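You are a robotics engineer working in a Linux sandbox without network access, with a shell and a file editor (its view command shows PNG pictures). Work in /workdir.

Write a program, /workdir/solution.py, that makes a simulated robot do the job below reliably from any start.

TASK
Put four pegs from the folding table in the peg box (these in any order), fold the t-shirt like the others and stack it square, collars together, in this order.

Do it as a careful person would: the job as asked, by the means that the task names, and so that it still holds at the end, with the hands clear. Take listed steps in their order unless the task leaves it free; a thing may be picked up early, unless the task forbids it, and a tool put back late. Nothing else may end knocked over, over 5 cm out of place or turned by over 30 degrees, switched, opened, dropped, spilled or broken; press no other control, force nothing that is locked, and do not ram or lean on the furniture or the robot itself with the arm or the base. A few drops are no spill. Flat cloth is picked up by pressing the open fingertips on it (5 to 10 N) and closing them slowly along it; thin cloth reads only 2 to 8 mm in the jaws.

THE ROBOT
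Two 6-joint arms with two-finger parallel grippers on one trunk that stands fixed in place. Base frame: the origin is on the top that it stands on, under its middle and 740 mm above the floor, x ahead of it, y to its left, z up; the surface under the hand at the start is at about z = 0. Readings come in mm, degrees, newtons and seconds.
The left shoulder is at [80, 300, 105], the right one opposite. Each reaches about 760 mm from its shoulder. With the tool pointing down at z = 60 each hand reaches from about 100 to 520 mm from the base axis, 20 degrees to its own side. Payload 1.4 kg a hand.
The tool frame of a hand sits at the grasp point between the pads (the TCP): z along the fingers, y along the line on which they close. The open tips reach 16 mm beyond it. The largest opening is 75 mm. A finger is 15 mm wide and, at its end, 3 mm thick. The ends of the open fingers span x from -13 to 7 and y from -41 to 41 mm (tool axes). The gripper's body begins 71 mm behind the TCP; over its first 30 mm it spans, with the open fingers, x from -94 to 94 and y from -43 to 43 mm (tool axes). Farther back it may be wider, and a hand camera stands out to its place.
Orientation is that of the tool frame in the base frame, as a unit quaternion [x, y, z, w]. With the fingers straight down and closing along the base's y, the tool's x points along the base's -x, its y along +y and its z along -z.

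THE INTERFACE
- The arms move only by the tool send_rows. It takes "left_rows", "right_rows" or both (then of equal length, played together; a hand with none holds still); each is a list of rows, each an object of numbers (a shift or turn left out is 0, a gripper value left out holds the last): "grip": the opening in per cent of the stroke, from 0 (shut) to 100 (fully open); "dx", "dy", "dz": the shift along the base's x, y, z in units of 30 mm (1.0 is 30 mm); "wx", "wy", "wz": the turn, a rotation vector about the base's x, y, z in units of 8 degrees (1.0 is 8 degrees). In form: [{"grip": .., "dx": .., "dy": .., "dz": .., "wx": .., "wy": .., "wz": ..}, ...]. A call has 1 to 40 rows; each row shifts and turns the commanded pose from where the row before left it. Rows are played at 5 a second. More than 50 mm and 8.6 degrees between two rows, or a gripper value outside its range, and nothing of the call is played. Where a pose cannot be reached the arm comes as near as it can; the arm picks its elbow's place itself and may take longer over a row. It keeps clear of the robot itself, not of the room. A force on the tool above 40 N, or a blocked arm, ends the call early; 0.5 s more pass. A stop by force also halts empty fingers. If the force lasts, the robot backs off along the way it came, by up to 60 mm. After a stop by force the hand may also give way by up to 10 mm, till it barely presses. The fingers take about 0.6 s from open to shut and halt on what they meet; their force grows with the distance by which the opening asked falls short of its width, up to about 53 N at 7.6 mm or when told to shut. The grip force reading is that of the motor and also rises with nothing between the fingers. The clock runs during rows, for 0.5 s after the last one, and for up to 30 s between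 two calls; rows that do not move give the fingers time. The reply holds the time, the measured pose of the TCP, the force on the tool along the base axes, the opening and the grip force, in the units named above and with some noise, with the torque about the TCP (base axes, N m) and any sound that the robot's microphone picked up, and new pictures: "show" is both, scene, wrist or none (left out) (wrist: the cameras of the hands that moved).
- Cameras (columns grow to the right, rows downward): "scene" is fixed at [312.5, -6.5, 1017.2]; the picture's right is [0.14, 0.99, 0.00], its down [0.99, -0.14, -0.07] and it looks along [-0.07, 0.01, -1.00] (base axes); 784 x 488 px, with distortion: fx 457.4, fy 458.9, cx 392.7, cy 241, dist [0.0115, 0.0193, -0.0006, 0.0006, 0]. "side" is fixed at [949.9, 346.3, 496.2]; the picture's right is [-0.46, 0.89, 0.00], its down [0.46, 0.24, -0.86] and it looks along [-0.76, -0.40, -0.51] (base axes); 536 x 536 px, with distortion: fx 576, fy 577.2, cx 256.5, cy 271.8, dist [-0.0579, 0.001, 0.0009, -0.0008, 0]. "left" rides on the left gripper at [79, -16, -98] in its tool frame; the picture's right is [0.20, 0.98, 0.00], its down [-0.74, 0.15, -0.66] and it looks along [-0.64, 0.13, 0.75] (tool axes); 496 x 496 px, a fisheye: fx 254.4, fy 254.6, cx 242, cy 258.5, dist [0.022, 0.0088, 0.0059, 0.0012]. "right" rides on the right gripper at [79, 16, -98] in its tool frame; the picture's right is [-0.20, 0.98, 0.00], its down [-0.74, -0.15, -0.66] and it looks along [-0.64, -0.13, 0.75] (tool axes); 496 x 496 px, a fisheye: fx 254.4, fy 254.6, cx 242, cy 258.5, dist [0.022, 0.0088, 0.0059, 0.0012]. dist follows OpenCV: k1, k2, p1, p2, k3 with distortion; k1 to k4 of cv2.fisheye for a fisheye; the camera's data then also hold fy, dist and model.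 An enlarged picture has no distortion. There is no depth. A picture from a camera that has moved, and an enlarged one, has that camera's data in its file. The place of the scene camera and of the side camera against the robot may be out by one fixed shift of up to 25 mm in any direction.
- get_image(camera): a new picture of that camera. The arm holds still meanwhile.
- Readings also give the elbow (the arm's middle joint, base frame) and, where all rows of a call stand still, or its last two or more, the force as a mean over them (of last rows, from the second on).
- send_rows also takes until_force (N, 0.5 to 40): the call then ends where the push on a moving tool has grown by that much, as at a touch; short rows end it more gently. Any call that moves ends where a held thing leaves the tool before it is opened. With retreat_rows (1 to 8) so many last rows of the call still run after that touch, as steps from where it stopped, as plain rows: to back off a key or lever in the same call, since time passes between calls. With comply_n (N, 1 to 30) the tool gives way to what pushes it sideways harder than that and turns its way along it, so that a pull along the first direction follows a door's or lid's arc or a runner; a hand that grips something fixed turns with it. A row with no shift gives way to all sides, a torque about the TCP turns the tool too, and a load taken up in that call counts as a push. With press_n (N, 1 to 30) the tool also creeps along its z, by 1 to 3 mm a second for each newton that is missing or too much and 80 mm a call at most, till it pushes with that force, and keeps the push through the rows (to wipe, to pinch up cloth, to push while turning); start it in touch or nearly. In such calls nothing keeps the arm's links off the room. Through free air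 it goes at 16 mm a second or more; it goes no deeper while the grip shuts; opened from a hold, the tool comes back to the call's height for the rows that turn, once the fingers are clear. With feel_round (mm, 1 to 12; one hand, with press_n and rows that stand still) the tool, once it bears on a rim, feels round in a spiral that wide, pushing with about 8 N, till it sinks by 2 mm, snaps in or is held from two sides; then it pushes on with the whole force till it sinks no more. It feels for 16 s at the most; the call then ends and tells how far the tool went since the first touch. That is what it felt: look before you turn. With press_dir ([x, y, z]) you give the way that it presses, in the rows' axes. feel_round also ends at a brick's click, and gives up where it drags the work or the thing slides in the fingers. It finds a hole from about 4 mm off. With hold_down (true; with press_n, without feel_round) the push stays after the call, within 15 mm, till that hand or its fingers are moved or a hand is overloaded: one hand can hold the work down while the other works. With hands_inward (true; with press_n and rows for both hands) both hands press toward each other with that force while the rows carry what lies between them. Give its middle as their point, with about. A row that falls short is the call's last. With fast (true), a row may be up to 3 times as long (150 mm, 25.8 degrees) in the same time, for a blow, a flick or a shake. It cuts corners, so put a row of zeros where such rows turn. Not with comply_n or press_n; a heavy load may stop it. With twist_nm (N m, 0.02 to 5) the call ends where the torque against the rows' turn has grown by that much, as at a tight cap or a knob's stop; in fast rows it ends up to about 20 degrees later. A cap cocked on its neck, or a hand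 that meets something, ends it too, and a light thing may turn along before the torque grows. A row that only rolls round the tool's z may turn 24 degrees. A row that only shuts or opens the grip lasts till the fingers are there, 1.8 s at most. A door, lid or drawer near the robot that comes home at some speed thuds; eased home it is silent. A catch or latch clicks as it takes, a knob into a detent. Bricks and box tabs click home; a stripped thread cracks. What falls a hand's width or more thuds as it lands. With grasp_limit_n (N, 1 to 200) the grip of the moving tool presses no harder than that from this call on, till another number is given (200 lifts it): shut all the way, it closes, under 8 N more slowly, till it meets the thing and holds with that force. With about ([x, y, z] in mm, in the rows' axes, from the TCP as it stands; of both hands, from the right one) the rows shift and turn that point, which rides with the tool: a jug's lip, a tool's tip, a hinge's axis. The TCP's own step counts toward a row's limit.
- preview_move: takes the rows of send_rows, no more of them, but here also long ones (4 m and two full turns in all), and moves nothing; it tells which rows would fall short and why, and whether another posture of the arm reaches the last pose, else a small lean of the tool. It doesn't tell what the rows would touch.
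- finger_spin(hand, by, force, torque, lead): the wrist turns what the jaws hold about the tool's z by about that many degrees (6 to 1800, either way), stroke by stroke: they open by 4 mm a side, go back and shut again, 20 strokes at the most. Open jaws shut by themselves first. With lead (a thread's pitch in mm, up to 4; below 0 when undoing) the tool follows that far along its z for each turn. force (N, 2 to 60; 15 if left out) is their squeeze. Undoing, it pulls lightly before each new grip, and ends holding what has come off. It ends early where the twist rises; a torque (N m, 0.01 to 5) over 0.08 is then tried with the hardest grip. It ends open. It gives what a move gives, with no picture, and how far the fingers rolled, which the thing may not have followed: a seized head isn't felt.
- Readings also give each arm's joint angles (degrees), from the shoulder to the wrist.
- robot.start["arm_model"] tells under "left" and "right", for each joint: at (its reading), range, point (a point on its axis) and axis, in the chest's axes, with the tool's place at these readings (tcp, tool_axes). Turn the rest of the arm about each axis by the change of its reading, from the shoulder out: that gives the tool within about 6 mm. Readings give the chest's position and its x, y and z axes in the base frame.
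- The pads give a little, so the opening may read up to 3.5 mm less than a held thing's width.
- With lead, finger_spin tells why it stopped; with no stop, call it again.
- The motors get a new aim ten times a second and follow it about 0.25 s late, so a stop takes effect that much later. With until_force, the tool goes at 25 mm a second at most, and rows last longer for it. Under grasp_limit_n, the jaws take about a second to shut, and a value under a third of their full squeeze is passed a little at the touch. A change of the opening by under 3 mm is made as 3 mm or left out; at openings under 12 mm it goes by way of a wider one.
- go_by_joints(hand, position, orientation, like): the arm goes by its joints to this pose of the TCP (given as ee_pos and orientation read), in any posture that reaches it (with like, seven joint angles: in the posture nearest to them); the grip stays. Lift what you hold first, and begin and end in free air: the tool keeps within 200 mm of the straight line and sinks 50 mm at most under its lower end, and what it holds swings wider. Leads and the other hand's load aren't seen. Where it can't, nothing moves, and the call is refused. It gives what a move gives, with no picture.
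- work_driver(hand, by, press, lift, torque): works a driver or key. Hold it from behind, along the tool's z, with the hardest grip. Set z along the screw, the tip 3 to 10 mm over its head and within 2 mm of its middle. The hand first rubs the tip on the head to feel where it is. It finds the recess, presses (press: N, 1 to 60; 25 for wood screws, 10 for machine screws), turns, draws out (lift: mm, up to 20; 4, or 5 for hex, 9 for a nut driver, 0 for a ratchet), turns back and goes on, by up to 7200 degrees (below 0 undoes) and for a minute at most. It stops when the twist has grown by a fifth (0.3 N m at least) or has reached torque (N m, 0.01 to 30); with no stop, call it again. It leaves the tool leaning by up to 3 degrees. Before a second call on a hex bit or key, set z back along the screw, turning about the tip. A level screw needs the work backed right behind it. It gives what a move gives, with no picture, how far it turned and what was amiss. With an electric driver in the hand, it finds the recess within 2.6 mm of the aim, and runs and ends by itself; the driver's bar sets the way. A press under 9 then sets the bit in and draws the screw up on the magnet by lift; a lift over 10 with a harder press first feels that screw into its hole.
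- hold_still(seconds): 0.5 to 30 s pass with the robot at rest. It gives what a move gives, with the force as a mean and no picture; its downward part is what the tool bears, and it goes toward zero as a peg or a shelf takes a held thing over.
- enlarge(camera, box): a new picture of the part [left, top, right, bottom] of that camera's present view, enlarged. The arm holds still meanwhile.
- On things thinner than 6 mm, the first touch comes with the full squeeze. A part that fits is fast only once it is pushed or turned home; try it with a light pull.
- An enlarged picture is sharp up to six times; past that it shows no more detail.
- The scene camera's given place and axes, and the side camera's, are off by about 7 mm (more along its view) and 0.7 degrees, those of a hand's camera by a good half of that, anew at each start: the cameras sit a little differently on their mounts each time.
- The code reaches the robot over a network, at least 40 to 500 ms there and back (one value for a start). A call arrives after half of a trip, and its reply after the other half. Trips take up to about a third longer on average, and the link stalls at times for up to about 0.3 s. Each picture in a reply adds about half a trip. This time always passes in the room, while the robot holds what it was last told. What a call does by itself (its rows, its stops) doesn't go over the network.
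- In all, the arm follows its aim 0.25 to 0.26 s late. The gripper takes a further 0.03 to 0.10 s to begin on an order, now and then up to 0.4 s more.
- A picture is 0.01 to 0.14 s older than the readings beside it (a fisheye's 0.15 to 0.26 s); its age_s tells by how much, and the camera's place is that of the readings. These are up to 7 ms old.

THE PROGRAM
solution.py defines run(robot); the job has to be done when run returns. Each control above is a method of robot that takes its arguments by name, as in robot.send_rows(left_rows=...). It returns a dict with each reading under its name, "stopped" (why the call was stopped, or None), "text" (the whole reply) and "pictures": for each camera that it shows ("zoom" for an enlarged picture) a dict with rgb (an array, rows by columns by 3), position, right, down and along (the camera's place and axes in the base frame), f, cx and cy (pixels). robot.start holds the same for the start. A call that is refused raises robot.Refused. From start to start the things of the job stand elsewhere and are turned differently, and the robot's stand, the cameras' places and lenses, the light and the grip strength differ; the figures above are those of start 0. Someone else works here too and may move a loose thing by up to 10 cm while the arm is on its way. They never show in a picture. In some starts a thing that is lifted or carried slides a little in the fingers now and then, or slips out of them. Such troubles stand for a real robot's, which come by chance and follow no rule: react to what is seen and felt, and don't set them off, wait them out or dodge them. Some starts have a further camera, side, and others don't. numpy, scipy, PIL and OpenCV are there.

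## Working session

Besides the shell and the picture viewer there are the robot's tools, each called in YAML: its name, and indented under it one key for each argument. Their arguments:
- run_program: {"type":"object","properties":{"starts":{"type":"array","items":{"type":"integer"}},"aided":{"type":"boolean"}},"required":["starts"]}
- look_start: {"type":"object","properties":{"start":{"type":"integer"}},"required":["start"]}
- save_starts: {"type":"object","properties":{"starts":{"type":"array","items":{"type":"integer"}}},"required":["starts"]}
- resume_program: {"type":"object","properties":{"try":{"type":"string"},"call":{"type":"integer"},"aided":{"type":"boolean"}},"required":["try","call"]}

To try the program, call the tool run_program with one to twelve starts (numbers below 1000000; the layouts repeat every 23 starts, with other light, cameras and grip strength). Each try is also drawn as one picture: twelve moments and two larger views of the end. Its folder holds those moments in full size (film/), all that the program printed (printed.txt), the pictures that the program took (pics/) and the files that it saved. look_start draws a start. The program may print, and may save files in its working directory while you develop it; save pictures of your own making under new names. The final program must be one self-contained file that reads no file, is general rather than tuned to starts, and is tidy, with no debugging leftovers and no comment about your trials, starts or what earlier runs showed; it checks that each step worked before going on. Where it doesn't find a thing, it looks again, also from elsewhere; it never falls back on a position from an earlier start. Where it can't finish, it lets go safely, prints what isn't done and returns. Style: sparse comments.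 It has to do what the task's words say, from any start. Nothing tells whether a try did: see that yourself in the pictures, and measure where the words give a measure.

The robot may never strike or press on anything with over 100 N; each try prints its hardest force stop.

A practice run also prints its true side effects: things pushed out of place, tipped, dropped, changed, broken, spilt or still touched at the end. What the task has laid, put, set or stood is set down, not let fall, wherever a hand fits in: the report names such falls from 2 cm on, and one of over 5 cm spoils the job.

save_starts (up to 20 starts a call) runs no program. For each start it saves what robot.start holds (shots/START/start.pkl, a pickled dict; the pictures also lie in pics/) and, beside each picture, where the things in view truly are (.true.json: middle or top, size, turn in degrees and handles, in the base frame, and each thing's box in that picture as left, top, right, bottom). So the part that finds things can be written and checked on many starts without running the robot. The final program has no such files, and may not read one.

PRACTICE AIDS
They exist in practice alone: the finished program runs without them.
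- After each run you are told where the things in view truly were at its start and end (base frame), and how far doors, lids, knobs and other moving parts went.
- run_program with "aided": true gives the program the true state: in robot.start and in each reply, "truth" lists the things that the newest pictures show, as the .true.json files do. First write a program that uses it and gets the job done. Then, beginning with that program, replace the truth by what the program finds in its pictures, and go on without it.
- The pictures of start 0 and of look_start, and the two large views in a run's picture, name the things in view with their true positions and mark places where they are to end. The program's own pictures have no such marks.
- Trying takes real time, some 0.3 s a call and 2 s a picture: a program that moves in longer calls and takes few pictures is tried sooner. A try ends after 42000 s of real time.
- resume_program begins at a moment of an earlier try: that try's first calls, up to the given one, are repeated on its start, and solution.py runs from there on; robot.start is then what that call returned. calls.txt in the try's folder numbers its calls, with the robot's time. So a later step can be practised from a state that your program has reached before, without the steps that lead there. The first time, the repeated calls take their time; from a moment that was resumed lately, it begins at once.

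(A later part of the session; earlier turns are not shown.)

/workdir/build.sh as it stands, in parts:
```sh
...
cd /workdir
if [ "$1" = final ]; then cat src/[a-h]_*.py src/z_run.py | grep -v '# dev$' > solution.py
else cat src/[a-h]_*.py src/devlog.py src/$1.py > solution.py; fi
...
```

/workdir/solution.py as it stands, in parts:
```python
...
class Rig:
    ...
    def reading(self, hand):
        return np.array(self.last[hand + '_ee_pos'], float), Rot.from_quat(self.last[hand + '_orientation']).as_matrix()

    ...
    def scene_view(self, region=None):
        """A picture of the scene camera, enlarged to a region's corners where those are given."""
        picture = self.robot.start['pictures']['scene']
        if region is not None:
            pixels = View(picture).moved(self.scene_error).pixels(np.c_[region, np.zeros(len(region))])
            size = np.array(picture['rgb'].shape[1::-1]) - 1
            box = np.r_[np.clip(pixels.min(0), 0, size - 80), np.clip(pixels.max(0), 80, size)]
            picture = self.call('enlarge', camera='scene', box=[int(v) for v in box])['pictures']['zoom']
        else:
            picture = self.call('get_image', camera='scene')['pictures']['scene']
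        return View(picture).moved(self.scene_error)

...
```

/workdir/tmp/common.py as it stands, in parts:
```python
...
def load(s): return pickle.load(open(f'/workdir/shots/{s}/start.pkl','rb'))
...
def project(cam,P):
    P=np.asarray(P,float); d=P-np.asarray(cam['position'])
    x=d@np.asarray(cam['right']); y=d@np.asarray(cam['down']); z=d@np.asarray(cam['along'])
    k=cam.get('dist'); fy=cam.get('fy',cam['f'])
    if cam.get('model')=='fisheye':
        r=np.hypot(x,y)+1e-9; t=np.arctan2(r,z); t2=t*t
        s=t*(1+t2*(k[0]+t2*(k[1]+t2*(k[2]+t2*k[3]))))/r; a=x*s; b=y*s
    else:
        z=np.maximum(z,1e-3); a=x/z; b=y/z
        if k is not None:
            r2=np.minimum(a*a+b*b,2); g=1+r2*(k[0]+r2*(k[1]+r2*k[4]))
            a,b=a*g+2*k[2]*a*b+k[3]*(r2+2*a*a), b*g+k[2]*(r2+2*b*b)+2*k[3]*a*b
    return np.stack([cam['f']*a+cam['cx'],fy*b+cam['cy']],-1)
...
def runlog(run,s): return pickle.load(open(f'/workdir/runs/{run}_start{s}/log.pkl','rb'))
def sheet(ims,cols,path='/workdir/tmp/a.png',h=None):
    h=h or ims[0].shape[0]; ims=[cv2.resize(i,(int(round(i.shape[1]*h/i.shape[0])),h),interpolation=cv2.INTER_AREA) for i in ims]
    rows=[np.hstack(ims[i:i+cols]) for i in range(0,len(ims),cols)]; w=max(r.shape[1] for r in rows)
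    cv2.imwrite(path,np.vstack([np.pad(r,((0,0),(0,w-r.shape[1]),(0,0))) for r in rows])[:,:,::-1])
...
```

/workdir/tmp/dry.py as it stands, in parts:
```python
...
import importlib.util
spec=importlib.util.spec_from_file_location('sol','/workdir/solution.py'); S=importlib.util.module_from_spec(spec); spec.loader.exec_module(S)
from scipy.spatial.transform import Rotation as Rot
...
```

```bash
cd /workdir && cat > tmp/dry2.py <<'EOF'
import sys,os; sys.path.insert(0,'/workdir/tmp')
from common import *
from scipy.spatial.transform import Rotation as Rot
import copy
class Fake:
    class Refused(Exception): pass
    def __init__(s,n):
        s.start=load(n); s.st={k:v for k,v in s.start.items() if k!='pictures'}; s.t=0
    def rep(s,**k): return dict(s.st,stopped=None,text='',pictures=k)
    def send_rows(s,**kw):
        for h in('left','right'):
            for r in kw.get(h+'_rows',[]):
                s.st[h+'_ee_pos']=np.array(s.st[h+'_ee_pos'])+30*np.array([r.get(k,0) for k in('dx','dy','dz')])
                s.st[h+'_orientation']=(Rot.from_rotvec(8*np.array([r.get(k,0) for k in('wx','wy','wz')]),degrees=True)*Rot.from_quat(s.st[h+'_orientation'])).as_quat()
                if 'grip' in r: s.st[h+'_width']=max(r['grip']*.75,10)
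        return s.rep()
    def preview_move(s,**kw): return dict(text='ok')
    def get_image(s,camera):
        p=dict(s.start['pictures'][camera])
        if camera!='scene':
            R0=Rot.from_quat(s.start[camera+'_orientation']).as_matrix(); R=Rot.from_quat(s.st[camera+'_orientation']).as_matrix()@R0.T
            p['position']=np.array(s.st[camera+'_ee_pos'])+R@(np.array(p['position'])-s.start[camera+'_ee_pos'])
            for k in('right','down','along'): p[k]=R@np.array(p[k])
            # render from scene picture
            v,u=np.indices((496,496)); a=(u-p['cx'])/p['f']; b=(v-p['cy'])/p['f']; r=np.hypot(a,b)+1e-9; t=r/(1+p['dist'][0]*r*r)
            d=np.stack([a/r*np.sin(t),b/r*np.sin(t),np.cos(t)],-1)@np.stack([p['right'],p['down'],p['along']])
            P=p['position']-d*p['position'][2]/np.minimum(d[...,2:],-1e-3)
            uv=project(s.start['pictures']['scene'],P).astype(np.float32)
            p['rgb']=cv2.remap(s.start['pictures']['scene']['rgb'],uv,None,cv2.INTER_LINEAR)
        return s.rep(**{camera:p})
    def enlarge(s,camera,box): return s.rep(zoom=s.start['pictures'][camera])
os.makedirs('/workdir/tmp/dry',exist_ok=True); os.chdir('/workdir/tmp/dry')
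ns={}; exec(compile(open('/workdir/solution.py').read(),'solution.py','exec'),ns); ns['dump']=lambda r:None
ns['run'](Fake(int(sys.argv[1])))
EOF
time python3 tmp/dry2.py 0; grep -v '^  #' tmp/dry/log.txt | cut -c1-220 | head -60
```

```text
Failed('only 1 of the four pegs are in the box')
table [-52.0, -460.0, 666.0, 646.0]
grain left 0 174
grain left 1 122
grain left 2 98
grain left 3 176
grain left 4 109
grain left 5 174
grain right 0 194
grain right 1 135
grain right 2 116
grain right 3 None
grain right 4 114
grain right 5 192
calibration [-1.8, 0.6, -0.3, -0.0, -0.1, 0.0] [0.0, -0.5, 0.3, 0.1, -0.0, 0.0, 0.4, -0.1, -0.1, 0.0, 0.1, -0.0, 0.0, 0.2, -0.0] [0.0, -0.5, 0.2, 0.0, -0.1, 0.0, 0.4, -0.1, -0.1, 0.1, 0.0, 0.1, 0.0, 0.1, 0.0]
table [-52.0, -460.0, 666.0, 648.0]
pile [354.4, 455.5] None
pile [391.1, 314.2] None
pile [348.3, 438.5] None
pile [390.7, 311.7] None
pile [300.0, -200.0] None
pile [343.3, -212.2] None
pile [300.0, 200.0] None
pile [259.8, 421.8] None
pile [500.0, 0.0] None
pile [651.2, -196.5] None
pile [200.0, 0.0] None
pile [331.6, -204.9] None
pile [500.0, -350.0] None
pile [387.0, -254.1] None
pile [500.0, 350.0] None
pile [384.2, 451.2] None
pile [250.0, -450.0] None
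pile [90.8, -390.8] None
pile [680.0, -100.0] None
pile [656.4, -182.4] None
pegs 0 [[354.0, -221.5], 113.26] [[[185.9, -384.5], 177.34], [[145.8, -254.7], 92.92], [[193.4, 12.8], 141.62], [[467.8, -315.2], -176.6], [[565.1, -89.0], 140.38], [[590.2, 142.7], 108.98]]
plan ['right', [467.8, -315.2, 20.0, 3.4, 0.0, 0.0], [334.7, -229.8, 26.0, -66.7, 0.0, 0.0], [[334.7, -229.8], 113.26]]
hover [[-5.4, -3.6]]
box [[-9.9, -4.7], -0.5]
place True 10.0 0.0
pegs 0 [[354.0, -221.5], 113.26] [[[185.9, -384.5], 177.34], [[145.8, -254.7], 92.92], [[193.4, 12.8], 141.62], [[467.8, -315.2], -176.6], [[565.1, -89.0], 140.38], [[590.2, 142.7], 108.98]]
plan ['right', [145.8, -254.7, 20.0, 92.9, -0.0, 0.0], [334.7, -229.8, 26.0, 113.3, 0.0, 0.0], [[334.7, -229.8], 113.26]]
hover [[-2.6, -9.1]]
box [[-3.5, -13.1], 0.69]
place True 10.0 0.0
pegs 0 [[354.0, -221.5], 113.26] [[[185.9, -384.5], 177.34], [[145.8, -254.7], 92.92], [[193.4, 12.8], 141.62], [[467.8, -315.2], -176.6], [[565.1, -89.0], 140.38], [[590.2, 142.7], 108.98]]
plan ['right', [185.9, -384.5, 20.0, -2.7, 0.0, 0.0], [334.7, -229.8, 26.0, -66.7, 0.0, 0.0], [[334.7, -229.8], 113.26]]
hover [[-5.4, -3.7], [-43.8, 117.7]]
box [[-9.9, -4.7], -0.5]
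place True 10.0 0.0
pegs 0 [[354.0, -221.5], 113.26] [[[185.9, -384.5], 177.34], [[145.8, -254.7], 92.92], [[193.4, 12.8], 141.62], [[467.8, -315.2], -176.6], [[565.1, -89.0], 140.38], [[590.2, 142.7], 108.98]]
plan ['right', [565.1, -89.0, 23.3, -39.6, 23.0, -9.9], [334.7, -229.8, 29.3, -66.7, 15.9, -19.3], [[334.7, -229.8], 113.26]]
hover [[-6.0, 6.3]]
box [[-13.8, -7.3], -0.89]
place True 10.0 0.0
pegs 0 [[354.0, -221.5], 113.26] [[[185.9, -384.5], 177.34], [[145.8, -254.7], 92.92], [[193.4, 12.8], 141.62], [[467.8, -315.2], -176.6], [[565.1, -89.0], 140.38], [[590.2, 142.7], 108.98]]
plan ['right', [193.4, 12.8, 20.0, 141.6, -0.0, 0.0], [334.7, -229.8, 26.0, 113.3, 0.0, 0.0], [[334.7, -229.8], 113.26]]
hover [[2.6, -5.0]]
box [[-3.5, -13.1], 0.69]
place True 10.0 0.0
real	0m24.614s
user	0m23.647s
sys	0m1.842s
```

run_program:
  starts: [0,1,3,4,5,8,10,13,16,19,21,22]
  aided: true

```text
start 0: the program ran to its end; ended at 255 s after 158 calls; force stops 1, the hardest at 40 N; side effects: none; picture: runs/007_start0/film.png
truly, at the start (base frame, mm): peg middle [189.0, 29.0, 8.0], turned 142.0 degrees; peg box inside top [347.0, -200.0, 5.0], turned 114.0 degrees; peg middle [554.0, -69.0, 8.0], turned -40.0 degrees; peg middle [578.0, 158.0, 8.0], turned -72.0 degrees; peg middle [144.0, -233.0, 8.0], turned -85.0 degrees; blue t-shirt middle [329.0, 135.0, 32.0], its own corners (two of the hem, then the upper outer ends) [[345.0, 146.0, 21.0], [324.0, 149.0, 1.0], [315.0, 74.0, 1.0], [295.0, 238.0, 7.0]], the middle of its top edge [266.0, 134.0, 1.0], 19% lying open; folded yellow t-shirt middle [452.0, 347.0, 31.0], turned 84.0 degrees; folded red t-shirt middle [442.0, 361.0, 10.0], turned 81.0 degrees; peg box middle [347.0, -200.0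, 20.0], turned 114.0 degrees
truly, at the end (base frame, mm): peg middle [332.0, -213.0, 13.0], turned -64.0 degrees; peg box inside top [347.0, -203.0, 5.0], turned 114.0 degrees; peg middle [366.0, -197.0, 13.0], turned 114.0 degrees; peg middle [353.0, -212.0, 13.0], turned -65.0 degrees; peg middle [354.0, -223.0, 29.0], turned 172.0 degrees; blue t-shirt middle [329.0, 135.0, 32.0], its own corners (two of the hem, then the upper outer ends) [[345.0, 146.0, 21.0], [324.0, 149.0, 1.0], [315.0, 74.0, 1.0], [295.0, 238.0, 7.0]], the middle of its top edge [266.0, 134.0, 1.0], 19% lying open

start 1: the program ran to its end; ended at 238 s after 140 calls; force stops 0; side effects: none; picture: runs/007_start1/film.png
truly, at the start (base frame, mm): peg middle [186.0, -4.0, 8.0], turned -70.0 degrees; peg box inside top [407.0, -224.0, 5.0], turned 155.0 degrees; peg middle [537.0, -288.0, 8.0], turned -113.0 degrees; peg middle [237.0, -40.0, 8.0], turned -87.0 degrees; peg middle [274.0, 111.0, 8.0], turned 100.0 degrees; blue t-shirt middle [443.0, 140.0, 32.0], its own corners (two of the hem, then the upper outer ends) [[461.0, 147.0, 21.0], [441.0, 154.0, 1.0], [420.0, 81.0, 1.0], [427.0, 246.0, 7.0]], the middle of its top edge [381.0, 148.0, 1.0], 19% lying open; folded yellow t-shirt middle [358.0, 371.0, 31.0], turned 69.0 degrees; peg box middle [407.0, -224.0, 20.0], turned 155.0 degrees; folded red t-shirt middle [352.0, 378.0, 10.0], turned 66.0 degrees
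truly, at the end (base frame, mm): peg middle [401.0, -254.0, 13.0], turned 155.0 degrees; peg box inside top [407.0, -228.0, 5.0], turned 156.0 degrees; peg middle [419.0, -209.0, 13.0], turned 155.0 degrees; peg middle [406.0, -231.0, 13.0], turned 156.0 degrees; peg middle [408.0, -231.0, 29.0], turned 3.0 degrees; blue t-shirt middle [443.0, 140.0, 32.0], its own corners (two of the hem, then the upper outer ends) [[461.0, 147.0, 21.0], [441.0, 154.0, 1.0], [420.0, 81.0, 1.0], [427.0, 246.0, 7.0]], the middle of its top edge [381.0, 148.0, 1.0], 19% lying open; folded yellow t-shirt middle [358.0, 371.0, 31.0], turned 69.0 degrees; folded red t-shirt middle [352.0, 378.0, 10.0], turned 66.0 degrees

start 3: the program ran to its end; ended at 226 s after 150 calls; force stops 1, the hardest at 40 N; side effects: none; picture: runs/007_start3/film.png
truly, at the start (base frame, mm): peg middle [48.0, -126.0, 8.0], turned -125.0 degrees; peg box inside top [529.0, -313.0, 5.0], turned 118.0 degrees; peg middle [446.0, -174.0, 8.0], turned 176.0 degrees; peg middle [359.0, -321.0, 8.0], turned -109.0 degrees; peg middle [598.0, 89.0, 8.0], turned -99.0 degrees; blue t-shirt middle [323.0, 28.0, 32.0], its own corners (two of the hem, then the upper outer ends) [[342.0, 33.0, 21.0], [323.0, 42.0, 1.0], [294.0, -28.0, 1.0], [318.0, 135.0, 7.0]], the middle of its top edge [262.0, 42.0, 1.0], 19% lying open; folded yellow t-shirt middle [361.0, 296.0, 31.0], turned 74.0 degrees; folded red t-shirt middle [354.0, 307.0, 10.0], turned 72.0 degrees; peg box middle [529.0, -313.0, 20.0], turned 118.0 degrees
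truly, at the end (base frame, mm): peg middle [547.0, -299.0, 13.0], turned 119.0 degrees; peg box inside top [523.0, -309.0, 5.0], turned 118.0 degrees; peg middle [551.0, -292.0, 29.0], turned -61.0 degrees; peg middle [518.0, -309.0, 13.0], turned 118.0 degrees; peg middle [535.0, -309.0, 29.0], turned 128.0 degrees; blue t-shirt middle [323.0, 28.0, 32.0], its own corners (two of the hem, then the upper outer ends) [[342.0, 33.0, 21.0], [323.0, 42.0, 1.0], [294.0, -28.0, 1.0], [318.0, 135.0, 7.0]], the middle of its top edge [262.0, 42.0, 1.0], 19% lying open; folded yellow t-shirt middle [361.0, 296.0, 31.0], turned 74.0 degrees; folded red t-shirt middle [354.0, 307.0, 10.0], turned 72.0 degrees

start 4: the program ran to its end; ended at 169 s after 96 calls; force stops 0; side effects: none; picture: runs/007_start4/film.png
truly, at the start (base frame, mm): peg middle [287.0, -275.0, 8.0], turned 127.0 degrees; peg box inside top [248.0, 8.0, 5.0], turned 121.0 degrees; peg middle [490.0, -218.0, 8.0], turned -20.0 degrees; peg middle [422.0, 99.0, 8.0], turned -76.0 degrees; peg middle [391.0, -265.0, 8.0], turned -149.0 degrees; blue t-shirt middle [465.0, -107.0, 33.0], its own corners (two of the hem, then the upper outer ends) [[474.0, -125.0, 21.0], [479.0, -104.0, 1.0], [405.0, -90.0, 1.0], [569.0, -79.0, 7.0]], the middle of its top edge [467.0, -44.0, 1.0], 20% lying open; peg box middle [248.0, 8.0, 20.0], turned 121.0 degrees; folded yellow t-shirt middle [681.0, -121.0, 31.0], turned -20.0 degrees; folded red t-shirt middle [689.0, -115.0, 10.0], turned -23.0 degrees
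truly, at the end (base frame, mm): peg middle [223.0, -7.0, 13.0], turned -61.0 degrees; peg box inside top [247.0, 8.0, 5.0], turned 121.0 degrees; peg middle [220.0, -10.0, 29.0], turned -61.0 degrees; peg middle [268.0, 23.0, 13.0], turned -61.0 degrees; peg middle [245.0, 4.0, 13.0], turned 120.0 degrees; blue t-shirt middle [465.0, -107.0, 32.0], its own corners (two of the hem, then the upper outer ends) [[474.0, -125.0, 21.0], [479.0, -104.0, 1.0], [405.0, -90.0, 1.0], [569.0, -79.0, 7.0]], the middle of its top edge [467.0, -44.0, 1.0], 20% lying open; folded yellow t-shirt middle [681.0, -121.0, 31.0], turned -20.0 degrees; folded red t-shirt middle [689.0, -115.0, 10.0], turned -23.0 degrees; peg box middle [247.0, 8.0, 20.0], turned 121.0 degrees
Failed('only 3 of the four pegs are in the box')

start 5: the program ran to its end; ended at 253 s after 281 calls; force stops 1, the hardest at 40 N; side effects: none; picture: runs/007_start5/film.png
truly, at the start (base frame, mm): peg middle [302.0, -5.0, 8.0], turned -169.0 degrees; peg box inside top [544.0, -144.0, 5.0], turned 160.0 degrees; peg middle [138.0, -190.0, 8.0], turned 138.0 degrees; peg middle [201.0, 66.0, 8.0], turned 107.0 degrees; peg middle [354.0, -173.0, 8.0], turned -58.0 degrees; blue t-shirt middle [414.0, 150.0, 32.0], its own corners (two of the hem, then the upper outer ends) [[433.0, 151.0, 21.0], [416.0, 165.0, 1.0], [373.0, 102.0, 1.0], [430.0, 256.0, 7.0]], the middle of its top edge [357.0, 177.0, 1.0], 20% lying open; folded yellow t-shirt middle [424.0, 407.0, 31.0], turned 108.0 degrees; folded red t-shirt middle [411.0, 407.0, 10.0], turned 106.0 degrees; peg box middle [544.0, -144.0, 20.0], turned 160.0 degrees
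truly, at the end (base frame, mm): peg middle [8.0, -146.0, 13.0], turned -4.0 degrees; peg box inside top [19.0, -113.0, 5.0], turned 179.0 degrees; peg middle [12.0, -110.0, 13.0], turned -178.0 degrees; peg middle [5.0, -127.0, 13.0], turned 1.0 degrees; peg middle [14.0, -136.0, 29.0], turned -161.0 degrees; blue t-shirt middle [414.0, 150.0, 32.0], its own corners (two of the hem, then the upper outer ends) [[433.0, 151.0, 21.0], [416.0, 165.0, 1.0], [373.0, 103.0, 1.0], [430.0, 256.0, 7.0]], the middle of its top edge [357.0, 177.0, 1.0], 20% lying open; peg box middle [19.0, -113.0, 20.0], turned 179.0 degrees; folded yellow t-shirt middle [424.0, 407.0, 31.0], turned 108.0 degrees; folded red t-shirt middle [411.0, 407.0, 10.0], turned 106.0 degrees
Failed('the peg box is not back in its place')

start 8: the program ran to its end; ended at 183 s after 124 calls; force stops 3, the hardest at 40 N; side effects: none; picture: runs/007_start8/film.png
truly, at the start (base frame, mm): peg middle [180.0, -117.0, 8.0], turned -127.0 degrees; peg box inside top [182.0, 40.0, 5.0], turned 23.0 degrees; peg middle [229.0, 241.0, 8.0], turned -106.0 degrees; peg middle [304.0, -251.0, 8.0], turned -21.0 degrees; peg middle [537.0, -281.0, 8.0], turned -81.0 degrees; blue t-shirt middle [489.0, -122.0, 32.0], its own corners (two of the hem, then the upper outer ends) [[498.0, -139.0, 21.0], [502.0, -118.0, 1.0], [427.0, -108.0, 1.0], [591.0, -90.0, 7.0]], the middle of its top edge [487.0, -60.0, 1.0], 19% lying open; peg box middle [182.0, 40.0, 20.0], turned 23.0 degrees; folded yellow t-shirt middle [710.0, -77.0, 31.0], turned -30.0 degrees; folded red t-shirt middle [717.0, -73.0, 10.0], turned -33.0 degrees
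truly, at the end (base frame, mm): peg middle [162.0, 77.0, 13.0], turned -161.0 degrees; peg box inside top [172.0, 44.0, 5.0], turned 22.0 degrees; peg middle [179.0, 17.0, 13.0], turned -161.0 degrees; peg middle [171.0, 44.0, 13.0], turned 22.0 degrees; peg middle [172.0, 47.0, 29.0], turned -130.0 degrees; blue t-shirt middle [489.0, -122.0, 32.0], its own corners (two of the hem, then the upper outer ends) [[498.0, -139.0, 21.0], [502.0, -118.0, 1.0], [427.0, -108.0, 1.0], [591.0, -90.0, 7.0]], the middle of its top edge [487.0, -60.0, 1.0], 19% lying open

start 10: the program ran to its end; ended at 231 s after 132 calls; force stops 2, the hardest at 40 N; side effects: none; picture: runs/007_start10/film.png
truly, at the start (base frame, mm): peg middle [106.0, 19.0, 8.0], turned 172.0 degrees; peg box inside top [266.0, 156.0, 5.0], turned 75.0 degrees; peg middle [524.0, -296.0, 8.0], turned -22.0 degrees; peg middle [170.0, -230.0, 8.0], turned 175.0 degrees; peg middle [276.0, -232.0, 8.0], turned -116.0 degrees; blue t-shirt middle [452.0, -53.0, 32.0], its own corners (two of the hem, then the upper outer ends) [[454.0, -72.0, 21.0], [467.0, -55.0, 1.0], [403.0, -14.0, 1.0], [559.0, -66.0, 7.0]], the middle of its top edge [477.0, 5.0, 1.0], 20% lying open; peg box middle [266.0, 156.0, 20.0], turned 75.0 degrees; folded yellow t-shirt middle [706.0, -101.0, 31.0], turned -12.0 degrees; folded red t-shirt middle [719.0, -93.0, 10.0], turned -15.0 degrees
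truly, at the end (base frame, mm): peg middle [291.0, 147.0, 13.0], turned 75.0 degrees; peg box inside top [261.0, 160.0, 5.0], turned -103.0 degrees; peg middle [294.0, 145.0, 29.0], turned -104.0 degrees; peg middle [261.0, 152.0, 13.0], turned 76.0 degrees; peg middle [260.0, 154.0, 29.0], turned 106.0 degrees; blue t-shirt middle [452.0, -53.0, 32.0], its own corners (two of the hem, then the upper outer ends) [[454.0, -72.0, 21.0], [467.0, -55.0, 1.0], [403.0, -14.0, 1.0], [559.0, -66.0, 7.0]], the middle of its top edge [477.0, 5.0, 1.0], 20% lying open

start 13: the program ran to its end; ended at 239 s after 144 calls; force stops 3, the hardest at 40 N; side effects: none; picture: runs/007_start13/film.png
truly, at the start (base frame, mm): peg middle [561.0, 28.0, 8.0], turned -163.0 degrees; peg box inside top [453.0, -420.0, 5.0], turned 73.0 degrees; peg middle [218.0, -246.0, 8.0], turned 29.0 degrees; peg middle [251.0, -353.0, 8.0], turned -21.0 degrees; peg middle [149.0, -409.0, 8.0], turned 160.0 degrees; blue t-shirt middle [420.0, -86.0, 32.0], its own corners (two of the hem, then the upper outer ends) [[438.0, -80.0, 21.0], [419.0, -72.0, 1.0], [393.0, -143.0, 1.0], [410.0, 20.0, 7.0]], the middle of its top edge [358.0, -74.0, 1.0], 20% lying open; folded yellow t-shirt middle [367.0, 257.0, 31.0], turned 86.0 degrees; folded red t-shirt middle [357.0, 269.0, 10.0], turned 83.0 degrees; peg box middle [453.0, -420.0, 20.0], turned 73.0 degrees
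truly, at the end (base frame, mm): peg middle [417.0, -422.0, 13.0], turned -107.0 degrees; peg box inside top [445.0, -421.0, 5.0], turned 74.0 degrees; peg middle [415.0, -412.0, 29.0], turned 72.0 degrees; peg middle [434.0, -432.0, 13.0], turned 68.0 degrees; peg middle [459.0, -432.0, 13.0], turned 77.0 degrees; blue t-shirt middle [420.0, -86.0, 32.0], its own corners (two of the hem, then the upper outer ends) [[438.0, -80.0, 21.0], [419.0, -72.0, 1.0], [393.0, -143.0, 1.0], [410.0, 20.0, 7.0]], the middle of its top edge [358.0, -74.0, 1.0], 20% lying open; peg box middle [445.0, -421.0, 20.0], turned 74.0 degrees; folded yellow t-shirt middle [367.0, 257.0, 31.0], turned 86.0 degrees; folded red t-shirt middle [357.0, 269.0, 10.0], turned 83.0 degrees

start 16: the program ran to its end; ended at 348 s after 226 calls; force stops 3, the hardest at 40 N; side effects: none; picture: runs/007_start16/film.png
truly, at the start (base frame, mm): peg middle [182.0, 4.0, 8.0], turned -160.0 degrees; peg box inside top [457.0, -190.0, 5.0], turned 34.0 degrees; peg middle [261.0, -131.0, 8.0], turned -151.0 degrees; peg middle [593.0, 81.0, 8.0], turned 111.0 degrees; peg middle [432.0, -64.0, 8.0], turned 28.0 degrees; blue t-shirt middle [456.0, 170.0, 32.0], its own corners (two of the hem, then the upper outer ends) [[472.0, 182.0, 21.0], [450.0, 183.0, 1.0], [451.0, 107.0, 1.0], [409.0, 267.0, 7.0]], the middle of its top edge [395.0, 160.0, 1.0], 20% lying open; folded yellow t-shirt middle [429.0, 423.0, 31.0], turned 96.0 degrees; peg box middle [457.0, -190.0, 20.0], turned 34.0 degrees; folded red t-shirt middle [415.0, 426.0, 10.0], turned 94.0 degrees
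truly, at the end (base frame, mm): peg middle [443.0, -169.0, 13.0], turned 36.0 degrees; peg box inside top [453.0, -190.0, 5.0], turned 34.0 degrees; peg middle [437.0, -160.0, 28.0], turned -147.0 degrees; peg middle [453.0, -190.0, 13.0], turned -148.0 degrees; peg middle [454.0, -194.0, 29.0], turned -118.0 degrees; blue t-shirt middle [457.0, 170.0, 32.0], its own corners (two of the hem, then the upper outer ends) [[472.0, 182.0, 21.0], [450.0, 183.0, 1.0], [451.0, 107.0, 1.0], [409.0, 267.0, 7.0]], the middle of its top edge [395.0, 160.0, 1.0], 20% lying open; folded yellow t-shirt middle [429.0, 423.0, 31.0], turned 96.0 degrees; folded red t-shirt middle [415.0, 426.0, 10.0], turned 94.0 degrees

start 19: the program ran to its end; ended at 188 s after 884 calls; force stops 0; side effects: none; picture: runs/007_start19/film.png
truly, at the start (base frame, mm): peg middle [143.0, -108.0, 8.0], turned 178.0 degrees; peg box inside top [147.0, 118.0, 5.0], turned -162.0 degrees; peg middle [314.0, -187.0, 8.0], turned 67.0 degrees; peg middle [453.0, 156.0, 8.0], turned -123.0 degrees; peg middle [116.0, -190.0, 8.0], turned -109.0 degrees; blue t-shirt middle [460.0, -86.0, 32.0], its own corners (two of the hem, then the upper outer ends) [[474.0, -100.0, 21.0], [472.0, -79.0, 1.0], [397.0, -88.0, 1.0], [550.0, -29.0, 7.0]], the middle of its top edge [443.0, -26.0, 1.0], 20% lying open; peg box middle [147.0, 118.0, 20.0], turned -162.0 degrees; folded yellow t-shirt middle [720.0, -133.0, 31.0], turned 11.0 degrees; folded red t-shirt middle [719.0, -119.0, 10.0], turned 9.0 degrees
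truly, at the end (base frame, mm): peg middle [143.0, 146.0, 13.0], turned -163.0 degrees; peg box inside top [147.0, 118.0, 5.0], turned -162.0 degrees; peg middle [157.0, 86.0, 13.0], turned -167.0 degrees; peg middle [148.0, 120.0, 13.0], turned 18.0 degrees; peg middle [116.0, -190.0, 8.0], turned -109.0 degrees; blue t-shirt middle [460.0, -86.0, 32.0], its own corners (two of the hem, then the upper outer ends) [[474.0, -100.0, 21.0], [472.0, -79.0, 1.0], [397.0, -88.0, 1.0], [550.0, -29.0, 7.0]], the middle of its top edge [443.0, -26.0, 1.0], 20% lying open
Failed('only 2 of the four pegs are in the box')

start 21: the program ran to its end; ended at 222 s after 134 calls; force stops 2, the hardest at 40 N; side effects: none; picture: runs/007_start21/film.png
truly, at the start (base frame, mm): peg middle [49.0, -122.0, 8.0], turned 69.0 degrees; peg box inside top [464.0, -279.0, 5.0], turned -151.0 degrees; peg middle [605.0, -342.0, 8.0], turned 108.0 degrees; peg middle [278.0, -205.0, 8.0], turned 60.0 degrees; peg middle [299.0, -89.0, 8.0], turned -47.0 degrees; blue t-shirt middle [418.0, 51.0, 32.0], its own corners (two of the hem, then the upper outer ends) [[437.0, 53.0, 21.0], [420.0, 66.0, 1.0], [380.0, 1.0, 1.0], [430.0, 158.0, 7.0]], the middle of its top edge [360.0, 76.0, 1.0], 19% lying open; folded yellow t-shirt middle [469.0, 274.0, 31.0], turned 111.0 degrees; folded red t-shirt middle [456.0, 276.0, 10.0], turned 108.0 degrees; peg box middle [464.0, -279.0, 20.0], turned -151.0 degrees
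truly, at the end (base frame, mm): peg middle [474.0, -294.0, 13.0], turned -151.0 degrees; peg box inside top [465.0, -279.0, 5.0], turned 29.0 degrees; peg middle [480.0, -297.0, 29.0], turned -147.0 degrees; peg middle [465.0, -275.0, 13.0], turned -151.0 degrees; peg middle [464.0, -272.0, 29.0], turned -127.0 degrees; blue t-shirt middle [418.0, 51.0, 32.0], its own corners (two of the hem, then the upper outer ends) [[437.0, 53.0, 21.0], [420.0, 66.0, 1.0], [380.0, 1.0, 1.0], [430.0, 158.0, 7.0]], the middle of its top edge [360.0, 76.0, 1.0], 19% lying open

start 22: the program ran to its end; ended at 209 s after 124 calls; force stops 1, the hardest at 40 N; side effects: none; picture: runs/007_start22/film.png
truly, at the start (base frame, mm): peg middle [191.0, -172.0, 8.0], turned -173.0 degrees; peg box inside top [352.0, 116.0, 5.0], turned 68.0 degrees; peg middle [428.0, -258.0, 8.0], turned 67.0 degrees; peg middle [146.0, -58.0, 8.0], turned -62.0 degrees; peg middle [240.0, -12.0, 8.0], turned 116.0 degrees; blue t-shirt middle [447.0, -51.0, 32.0], its own corners (two of the hem, then the upper outer ends) [[461.0, -65.0, 21.0], [459.0, -44.0, 1.0], [384.0, -55.0, 1.0], [536.0, 8.0, 7.0]], the middle of its top edge [428.0, 8.0, 1.0], 19% lying open; peg box middle [352.0, 116.0, 20.0], turned 68.0 degrees; folded yellow t-shirt middle [681.0, -71.0, 31.0], turned 29.0 degrees; folded red t-shirt middle [686.0, -59.0, 10.0], turned 26.0 degrees
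truly, at the end (base frame, mm): peg middle [329.0, 127.0, 13.0], turned -112.0 degrees; peg box inside top [352.0, 122.0, 5.0], turned -112.0 degrees; peg middle [325.0, 131.0, 29.0], turned 68.0 degrees; peg middle [347.0, 120.0, 13.0], turned 68.0 degrees; peg middle [383.0, 114.0, 13.0], turned -107.0 degrees; blue t-shirt middle [447.0, -51.0, 32.0], its own corners (two of the hem, then the upper outer ends) [[461.0, -65.0, 21.0], [459.0, -44.0, 1.0], [384.0, -55.0, 1.0], [536.0, 8.0, 7.0]], the middle of its top edge [428.0, 8.0, 1.0], 19% lying open
```

```bash
cd /workdir; for s in 0 3 4 19; do echo == $s; grep -v '^  #' runs/007_start$s/log.txt | grep -v '^grain' | cut -c1-200 | head -42; done; grep -h '^timing' runs/007_*/log.txt | head -24
```

```text
== 0
table [-52.0, -382.0, 666.0, 658.0]
calibration [5.2, 8.1, -14.1, 0.4, 1.3, -0.1] [0.3, 0.0, 0.6, 0.8, -1.6, 0.8, 0.7, 0.1, 0.2, -5.0, -1.9, -0.4, 0.3, -0.3, 0.0] [-0.3, 0.2, -0.5, 3.3, 0.7, 2.6, 1.1, 0.2, 0.4, 1.1, 1.7, -2.4, 0.0, 0.2,
table [-66.0, -360.0, 642.0, 658.0]
pile [448.9, 342.9] [[450.8, 339.5], 175.04, 216.7, 179.41]
pegs 0 [[336.6, -203.0], 113.49] [[[131.1, -236.2], 93.49], [[178.5, 27.2], 141.17], [[544.0, -73.4], 140.27], [[569.0, 153.4], 109.08]]
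plan ['right', [131.1, -236.2, 22.3, 93.5, -7.0, -0.4], [317.3, -211.3, 28.3, 113.5, -6.4, -2.8], [[317.3, -211.3], 113.49]]
hover [[0.5, 6.5]]
pegs 0 [[336.6, -203.0], 113.5] [[[131.0, -236.2], 93.51], [[178.6, 27.2], 141.16], [[544.0, -73.3], 140.36], [[569.1, 153.4], 108.97]]
plan ['right', [544.0, -73.3, 23.3, -39.6, 18.3, -6.1], [317.4, -211.4, 29.3, -66.5, 13.6, -13.7], [[317.4, -211.4], 113.5]]
hover [[-1.1, 1.6]]
box [[5.2, -6.6], 0.48]
place True 15.0 -0.03
pegs 1 [[334.6, -204.2], 113.77] [[[131.1, -236.2], 93.49], [[178.6, 27.1], 141.25], [[569.0, 153.7], 108.96]]
plan ['right', [178.6, 27.1, 20.0, 141.3, -0.0, 0.0], [353.9, -195.8, 26.0, 113.8, 0.0, 0.0], [[353.9, -195.8], 113.77]]
hover [[-2.0, 5.0]]
box [[-0.8, 1.2], 0.63]
place True 15.3 0.56
pegs 2 [[334.5, -203.9], 113.74] [[[131.1, -236.2], 93.27], [[569.0, 153.7], 108.96]]
plan ['left', [569.0, 153.7, 20.9, -71.0, 9.7, -28.4], [334.5, -203.9, 26.9, -66.3, 12.1, -27.5], [[334.5, -203.9], 113.74]]
hover [[-1.7, 3.7]]
box [[-4.7, 1.3], -0.21]
place True 14.8 8.64
pegs 3 [[334.4, -204.0], 113.62] [[[131.1, -236.2], 93.52]]
plan ['right', [131.1, -236.2, 22.3, 93.5, -7.0, -0.4], [334.4, -204.0, 44.3, -38.4, 4.3, 5.5], [[334.4, -204.0], 141.62]]
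hover [[1.9, 5.5]]
pegs 3 [[334.6, -204.3], 113.62] [[[131.0, -236.2], 93.5]]
plan ['right', [131.0, -236.2, 24.4, 93.5, -14.0, -0.9], [334.6, -204.3, 46.4, -38.4, 8.7, 11.0], [[334.6, -204.3], 141.62]]
hover [[0.1, 5.1]]
box [[-0.4, 3.2], 0.05]
place True 14.8 0.11
pegs 4 [[334.5, -204.1], 113.72] []
drag [[334.4, -203.8], 113.53] [[[171.0, -118.0], 0.0], [[31.0, -118.0], 0.0]] ['right', [[360.7, -264.3, 40.0, 23.5, 0.0, 0.0], [237.0, -118.0, 40.0, 90.0, 0.0, 0.0], [97.0, -118.0, 40.0, 90.0, 0.0, 
box [[-0.8, 0.5], 1.14]
box aside [[30.7, -111.5], 0.97]
timing 0 1.6 0.0 [-1.3, 0.8, 12.6]
timing 0.6 1.8 0.0 [-0.9, 2.0, 12.9]
timing 1.2 1.7 0.0 [-2.0, 1.8, 12.8]
timing 2.5 1.7 0.0 [-1.5, 0.8, 12.9]
drag [[30.7, -111.5], 0.97] [[[180.0, -111.5], None], [[334.4, -203.8], 113.53]] ['right', [[96.7, -110.4, 40.0, 91.0, -0.0, 0.0], [246.0, -110.4, 40.0, 91.0, 0.0, 0.0], [360.7, -264.3, 40.0, 23.5, 0.
box [[1.7, 2.3], 0.47]
box home [[335.1, -204.6], 113.94] [[334.4, -203.8], 113.53]
== 3
table [-46.0, -456.0, 660.0, 658.0]
calibration [-19.2, 9.3, -1.8, -0.6, 0.4, -0.4] [-0.2, -0.2, -0.3, 4.4, -1.2, -0.1, 0.9, 0.1, 0.2, -0.7, -3.2, -3.4, 0.3, 0.1, 0.1] [0.6, -0.3, 0.8, 3.7, 1.1, -0.1, 1.0, 0.2, 0.3, 1.3, -3.8, -2.2, 0.3
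table [-74.0, -460.0, 632.0, 658.0]
pile [348.5, 294.1] [[350.7, 292.9], 165.68, 217.19, 179.73]
pegs 0 [[510.8, -314.9], -62.47] [[[26.8, -128.7], 54.0], [[339.7, -323.6], 70.85], [[427.1, -176.1], 178.35], [[580.2, 86.6], 82.49]]
plan ['right', [427.1, -176.1, 20.0, -1.6, 0.0, 0.0], [529.4, -305.2, 26.0, -62.5, 0.0, 0.0], [[529.4, -305.2], -62.47]]
hover [[0.2, 0.9]]
box [[3.6, -1.3], -0.09]
place True 14.9 3.31
pegs 1 [[510.8, -314.9], 117.55] [[[26.7, -128.9], 53.94], [[339.7, -323.6], 70.94], [[580.1, 86.6], 82.28]]
plan ['right', [339.7, -323.6, 20.0, -109.1, 0.0, -0.0], [529.4, -305.1, 26.0, -62.5, 0.0, 0.0], [[529.4, -305.1], 117.55]]
hover [[-0.6, 0.5]]
box [[3.2, 0.5], -0.02]
place True 15.1 11.38
pegs 2 [[510.7, -314.7], 117.45] [[[26.8, -128.9], 53.89], [[580.1, 86.6], 82.44]]
plan ['left', [580.1, 86.6, 24.4, 82.4, 13.9, -1.8], [246.0, -144.0, 25.4, 0.0, 0.0, -14.0], [[246.0, -144.0], 0]]
hover [[17.7, 2.3]]
pegs 2 [[510.8, -314.9], -62.57] [[[26.9, -128.7], 53.9], [[580.2, 86.6], 82.5]]
plan ['right', [26.9, -128.7, 20.0, 53.9, 0.0, 0.0], [510.8, -314.9, 26.0, -62.6, 0.0, 0.0], [[510.8, -314.9], -62.57]]
hover [[3.3, 4.3]]
box [[3.4, 0.8], 0.8]
place True 15.1 -1.26
pegs 3 [[510.7, -314.9], 117.43] [[[580.2, 86.6], 82.49]]
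plan ['left', [580.2, 86.6, 25.3, 82.5, 11.5, -19.7], [246.0, -144.0, 26.3, 0.0, -18.0, -14.0], [[246.0, -144.0], 0]]
hover [[6.7, -1.2]]
place True 15.1 0.77
pegs 3 [[510.7, -314.7], 117.36] [[[247.7, -146.9], -175.28]]
plan ['right', [247.7, -146.9, 20.0, 4.7, 0.0, 0.0], [510.7, -314.7, 42.0, -34.6, 0.0, 0.0], [[510.7, -314.7], 145.36]]
hover [[1.2, 2.0], [97.1, -18.3]]
box [[18.5, -3.8], -0.19]
place True 15.1 12.76
pegs 4 [[510.7, -314.8], -62.59] []
drag [[510.7, -314.8], 117.35] [[[171.0, -118.0], 0.0], [[31.0, -118.0], 0.0]] ['right', [[469.9, -335.9, 40.0, -62.6, 0.0, 0.0], [171.0, -164.0, 40.0, -0.0, 0.0, 0.0], [31.0, -164.0, 40.0, -0.0, 0.0,
box [[1.6, 0.1], 1.15]
drag [[37.8, -104.4], 179.07] [[[31.0, -118.0], 0.0]] ['right', [[103.8, -105.4, 40.0, 89.1, 0.0, 0.0], [97.0, -118.0, 40.0, 90.0, 0.0, 0.0]]]
box [[-3.1, -0.4], 1.52]
box aside [[29.4, -115.5], 0.87]
timing 0 1.7 0.0 [0.6, -2.0, 7.4]
timing 0.6 1.6 0.0 [0.7, -0.6, 7.7]
timing 1.2 1.4 0.0 [0.4, 1.2, 7.9]
timing 2.5 1.4 0.0 [-0.8, 0.8, 8.2]
drag [[29.4, -115.5], 0.87] [[[180.0, -115.5], None], [[510.7, -314.8], 117.35]] ['right', [[95.4, -114.5, 40.9, 90.9, -0.2, 12.0], [246.0, -114.5, 40.9, 90.9, -0.2, 12.0], [541.1, -373.4, 40.9, 27.4,
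== 4
table [-48.0, -336.0, 898.0, 658.0]
calibration [14.2, -5.7, -3.4, -0.7, 1.5, 0.3] [-0.3, -0.8, -0.2, 0.8, 0.3, 0.3, 0.8, 0.1, 0.1, -1.9, 1.6, -1.1, -0.2, -0.3, -0.1] [0.1, -0.8, 0.7, -0.8, -0.6, 3.1, 1.0, 0.1, 0.0, 2.7, 1.1, 1.1, -0.1,
table [-60.0, -348.0, 898.0, 658.0]
pile [678.6, -119.9] [[681.5, -119.7], 72.02, 215.05, 177.89]
pegs 0 [[247.0, 9.2], 121.21] [[[287.2, -275.2], 128.03], [[391.1, -263.6], -146.98], [[421.8, 102.1], 106.2], [[492.5, -216.5], 161.32]]
plan ['left', [421.8, 102.1, 20.0, -73.8, 0.0, 0.0], [229.0, -1.7, 26.0, -58.8, 0.0, 0.0], [[229.0, -1.7], 121.21]]
hover [[0.0, 0.5]]
box [[0.9, 0.0], 0.08]
place True 15.1 1.48
pegs 0 [[246.7, 9.3], 121.3] [[[46.8, -310.7], -178.77], [[287.1, -275.3], 127.85], [[391.1, -263.6], -146.98], [[492.5, -216.5], 161.48]]
plan ['right', [287.1, -275.3, 20.0, -52.1, 0.0, 0.0], [228.8, -1.6, 26.0, 121.3, 0.0, 0.0], [[228.8, -1.6], 121.3]]
hover [[1.4, 3.0], [106.9, 17.8]]
box [[1.2, 2.1], 0.22]
place True 15.1 17.17
pegs 1 [[246.7, 9.3], 121.32] [[[391.1, -263.6], -146.98], [[492.5, -216.5], 161.48]]
plan ['right', [391.1, -263.6, 20.0, 33.0, 0.0, 0.0], [264.6, 20.2, 26.0, 121.3, 0.0, 0.0], [[264.6, 20.2], 121.32]]
hover [[1.9, 4.1]]
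box [[2.5, 0.9], 0.72]
place True 15.1 2.89
pegs 2 [[246.7, 9.2], 121.29] [[[492.2, -216.4], 161.57]]
plan ['right', [492.2, -216.4, 20.0, -18.4, 0.0, 0.0], [246.7, 9.2, 26.0, 121.3, 0.0, 0.0], [[246.7, 9.2], 121.29]]
hover [[2.1, 0.3]]
box [[1.6, 1.6], 0.63]
place True 14.8 10.12
pegs 3 [[246.8, 9.3], 121.17] []
Traceback (most recent call last):
  File "solution.py", line 1015, in run
    rig=Rig(robot); B=Bench(rig); B.survey(); B.stow_pegs(); B.clear_box()
                                              ~~~~~~~~~~~^^
  File "solution.py", line 812, in stow_pegs
    raise Failed(f'only {stowed} of the four pegs are in the box')
<run_path>.Failed: only 3 of the four pegs are in the box

== 19
table [-66.0, -374.0, 898.0, 352.0]
calibration [29.2, 12.0, -6.0, 0.1, 1.3, -0.0] [-0.1, 0.1, -0.2, -0.6, -1.9, 0.9, 0.6, -0.0, -0.1, 2.4, 1.1, 0.4, -0.1, 0.2, -0.1] [0.0, -0.1, 0.3, -0.9, 0.4, -2.4, 0.7, 0.0, 0.0, -5.6, 2.0, 0.5, 0.1,
table [-58.0, -354.0, 898.0, 360.0]
pile [717.5, -139.4] [[720.1, -137.6], 102.54, 214.63, 177.86]
pegs 0 [[149.6, 116.2], 197.16] [[[58.5, 298.0], 175.11], [[116.5, -194.5], 70.95], [[145.0, -112.1], 179.51], [[315.6, -191.3], 65.21], [[454.6, 151.3], 57.84]]
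plan None
pegs 0 [[149.6, 116.2], 17.21] [[[58.5, 298.2], 175.99], [[116.5, -194.5], 71.34], [[145.0, -112.2], 179.47], [[315.6, -191.3], 65.15], [[454.6, 151.0], 58.03]]
plan ['right', [145.0, -112.2, 20.0, -0.5, 0.0, 0.0], [143.4, 136.2, 26.0, 17.2, 0.0, 0.0], [[143.4, 136.2], 17.21]]
hover [[-25.4, -83.6], [3.1, 1.1]]
box [[-1.5, -2.7], 1.14]
place True 15.1 2.05
pegs 1 [[149.8, 116.1], 17.16] [[[58.7, 298.1], 176.13], [[116.5, -194.5], 70.94], [[315.6, -191.3], 65.15], [[454.5, 151.1], 57.87]]
plan ['left', [454.5, 151.1, 20.0, 57.9, 0.0, 0.0], [156.0, 96.1, 26.0, 17.2, 0.0, 0.0], [[156.0, 96.1], 17.16]]
hover [[2.5, 1.6], [20.5, 89.3]]
box [[1.4, 0.7], 0.18]
place True 15.0 5.03
pegs 2 [[149.7, 115.9], 197.31] [[[58.4, 297.6], 174.41], [[116.6, -194.6], 70.94], [[315.6, -191.3], 65.15]]
plan None
pegs 2 [[149.6, 116.1], 17.16] [[[57.6, 297.5], 176.25], [[116.6, -194.5], 71.1], [[315.6, -191.3], 65.15]]
plan ['right', [315.6, -191.3, 20.0, 65.2, 0.0, 0.0], [149.6, 116.1, 26.0, 17.2, 0.0, 0.0], [[149.6, 116.1], 17.16]]
hover [[0.9, 3.3]]
box [[-1.5, -1.1], 1.06]
place True 15.0 4.18
pegs 2 [[149.8, 116.1], 17.34] [[[56.6, -304.1], -176.65], [[57.7, 297.7], 176.82], [[116.8, -194.6], 71.01]]
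plan None
pegs 2 [[149.7, 116.3], 197.15] [[[58.5, 297.7], 175.55], [[116.6, -194.5], 71.11]]
plan None
pegs 2 [[149.7, 116.3], 197.12] [[[55.6, -304.0], -176.46], [[57.6, 298.3], 175.72], [[116.8, -194.6], 71.35]]
plan None
pegs 2 [[149.8, 116.2], 17.16] [[[56.6, -304.0], -177.08], [[57.6, 297.7], 176.04], [[116.5, -194.5], 71.45]]
plan None
pegs 2 [[149.7, 116.3], 197.19] [[[58.5, 297.5], 175.76], [[116.8, -194.6], 71.38]]
plan None
pegs 2 [[149.8, 116.0], 197.29] [[[56.5, -304.0], -176.0], [[58.6, 297.6], 176.52], [[116.6, -194.5], 71.05]]
plan None
pegs 2 [[149.9, 116.3], 197.1] [[[56.6, -304.0], -176.67], [[57.5, 297.6], 174.72], [[116.6, -194.6], 70.92]]
plan None
pegs 2 [[149.6, 116.2], 17.19] [[[56.6, -304.0], -176.2], [[57.7, 298.2], 176.83], [[116.8, -194.6], 71.22]]
plan None
pegs 2 [[149.6, 116.2], 197.1] [[[56.5, -304.0], -175.75], [[57.6, 297.7], 175.56], [[116.6, -194.5], 70.8]]
plan None
Traceback (most recent call last):
timing 0 1.6 0.0 [-1.3, 0.8, 12.6]
timing 0.6 1.8 0.0 [-0.9, 2.0, 12.9]
timing 1.2 1.7 0.0 [-2.0, 1.8, 12.8]
timing 2.5 1.7 0.0 [-1.5, 0.8, 12.9]
timing 0 1.7 0.0 [-1.7, 1.3, 10.7]
timing 0.6 1.7 0.0 [-2.4, 0.1, 10.6]
timing 1.2 1.5 0.0 [-1.8, 0.1, 10.7]
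timing 2.5 1.4 0.0 [-1.0, 0.9, 10.7]
timing 0 2.1 0.0 [-1.8, -0.8, 8.5]
timing 0.6 2.1 0.0 [-2.5, 0.6, 8.3]
timing 1.2 1.5 0.0 [-1.3, -0.0, 8.4]
timing 2.5 1.6 0.0 [-1.6, 0.8, 8.8]
timing 0 2.1 0.0 [-3.7, 0.7, 13.2]
timing 0.6 2.1 0.0 [-2.1, 2.1, 13.0]
timing 1.2 1.5 0.0 [-2.2, 2.4, 13.0]
timing 2.5 1.5 0.0 [-3.5, 2.3, 13.1]
timing 0 1.4 0.0 [-1.3, 0.1, 10.0]
timing 0.6 1.4 0.0 [-0.5, 1.2, 9.9]
timing 1.2 1.4 0.0 [0.5, 1.4, 9.8]
timing 2.5 1.3 0.0 [-0.2, 1.7, 9.8]
timing 0 1.7 0.0 [7.1, 3.2, 10.0]
timing 0.6 1.5 0.0 [-0.1, 2.2, 10.4]
timing 1.2 1.5 0.0 [0.5, 1.2, 10.4]
timing 2.5 1.4 0.0 [0.7, 2.0, 10.5]
```

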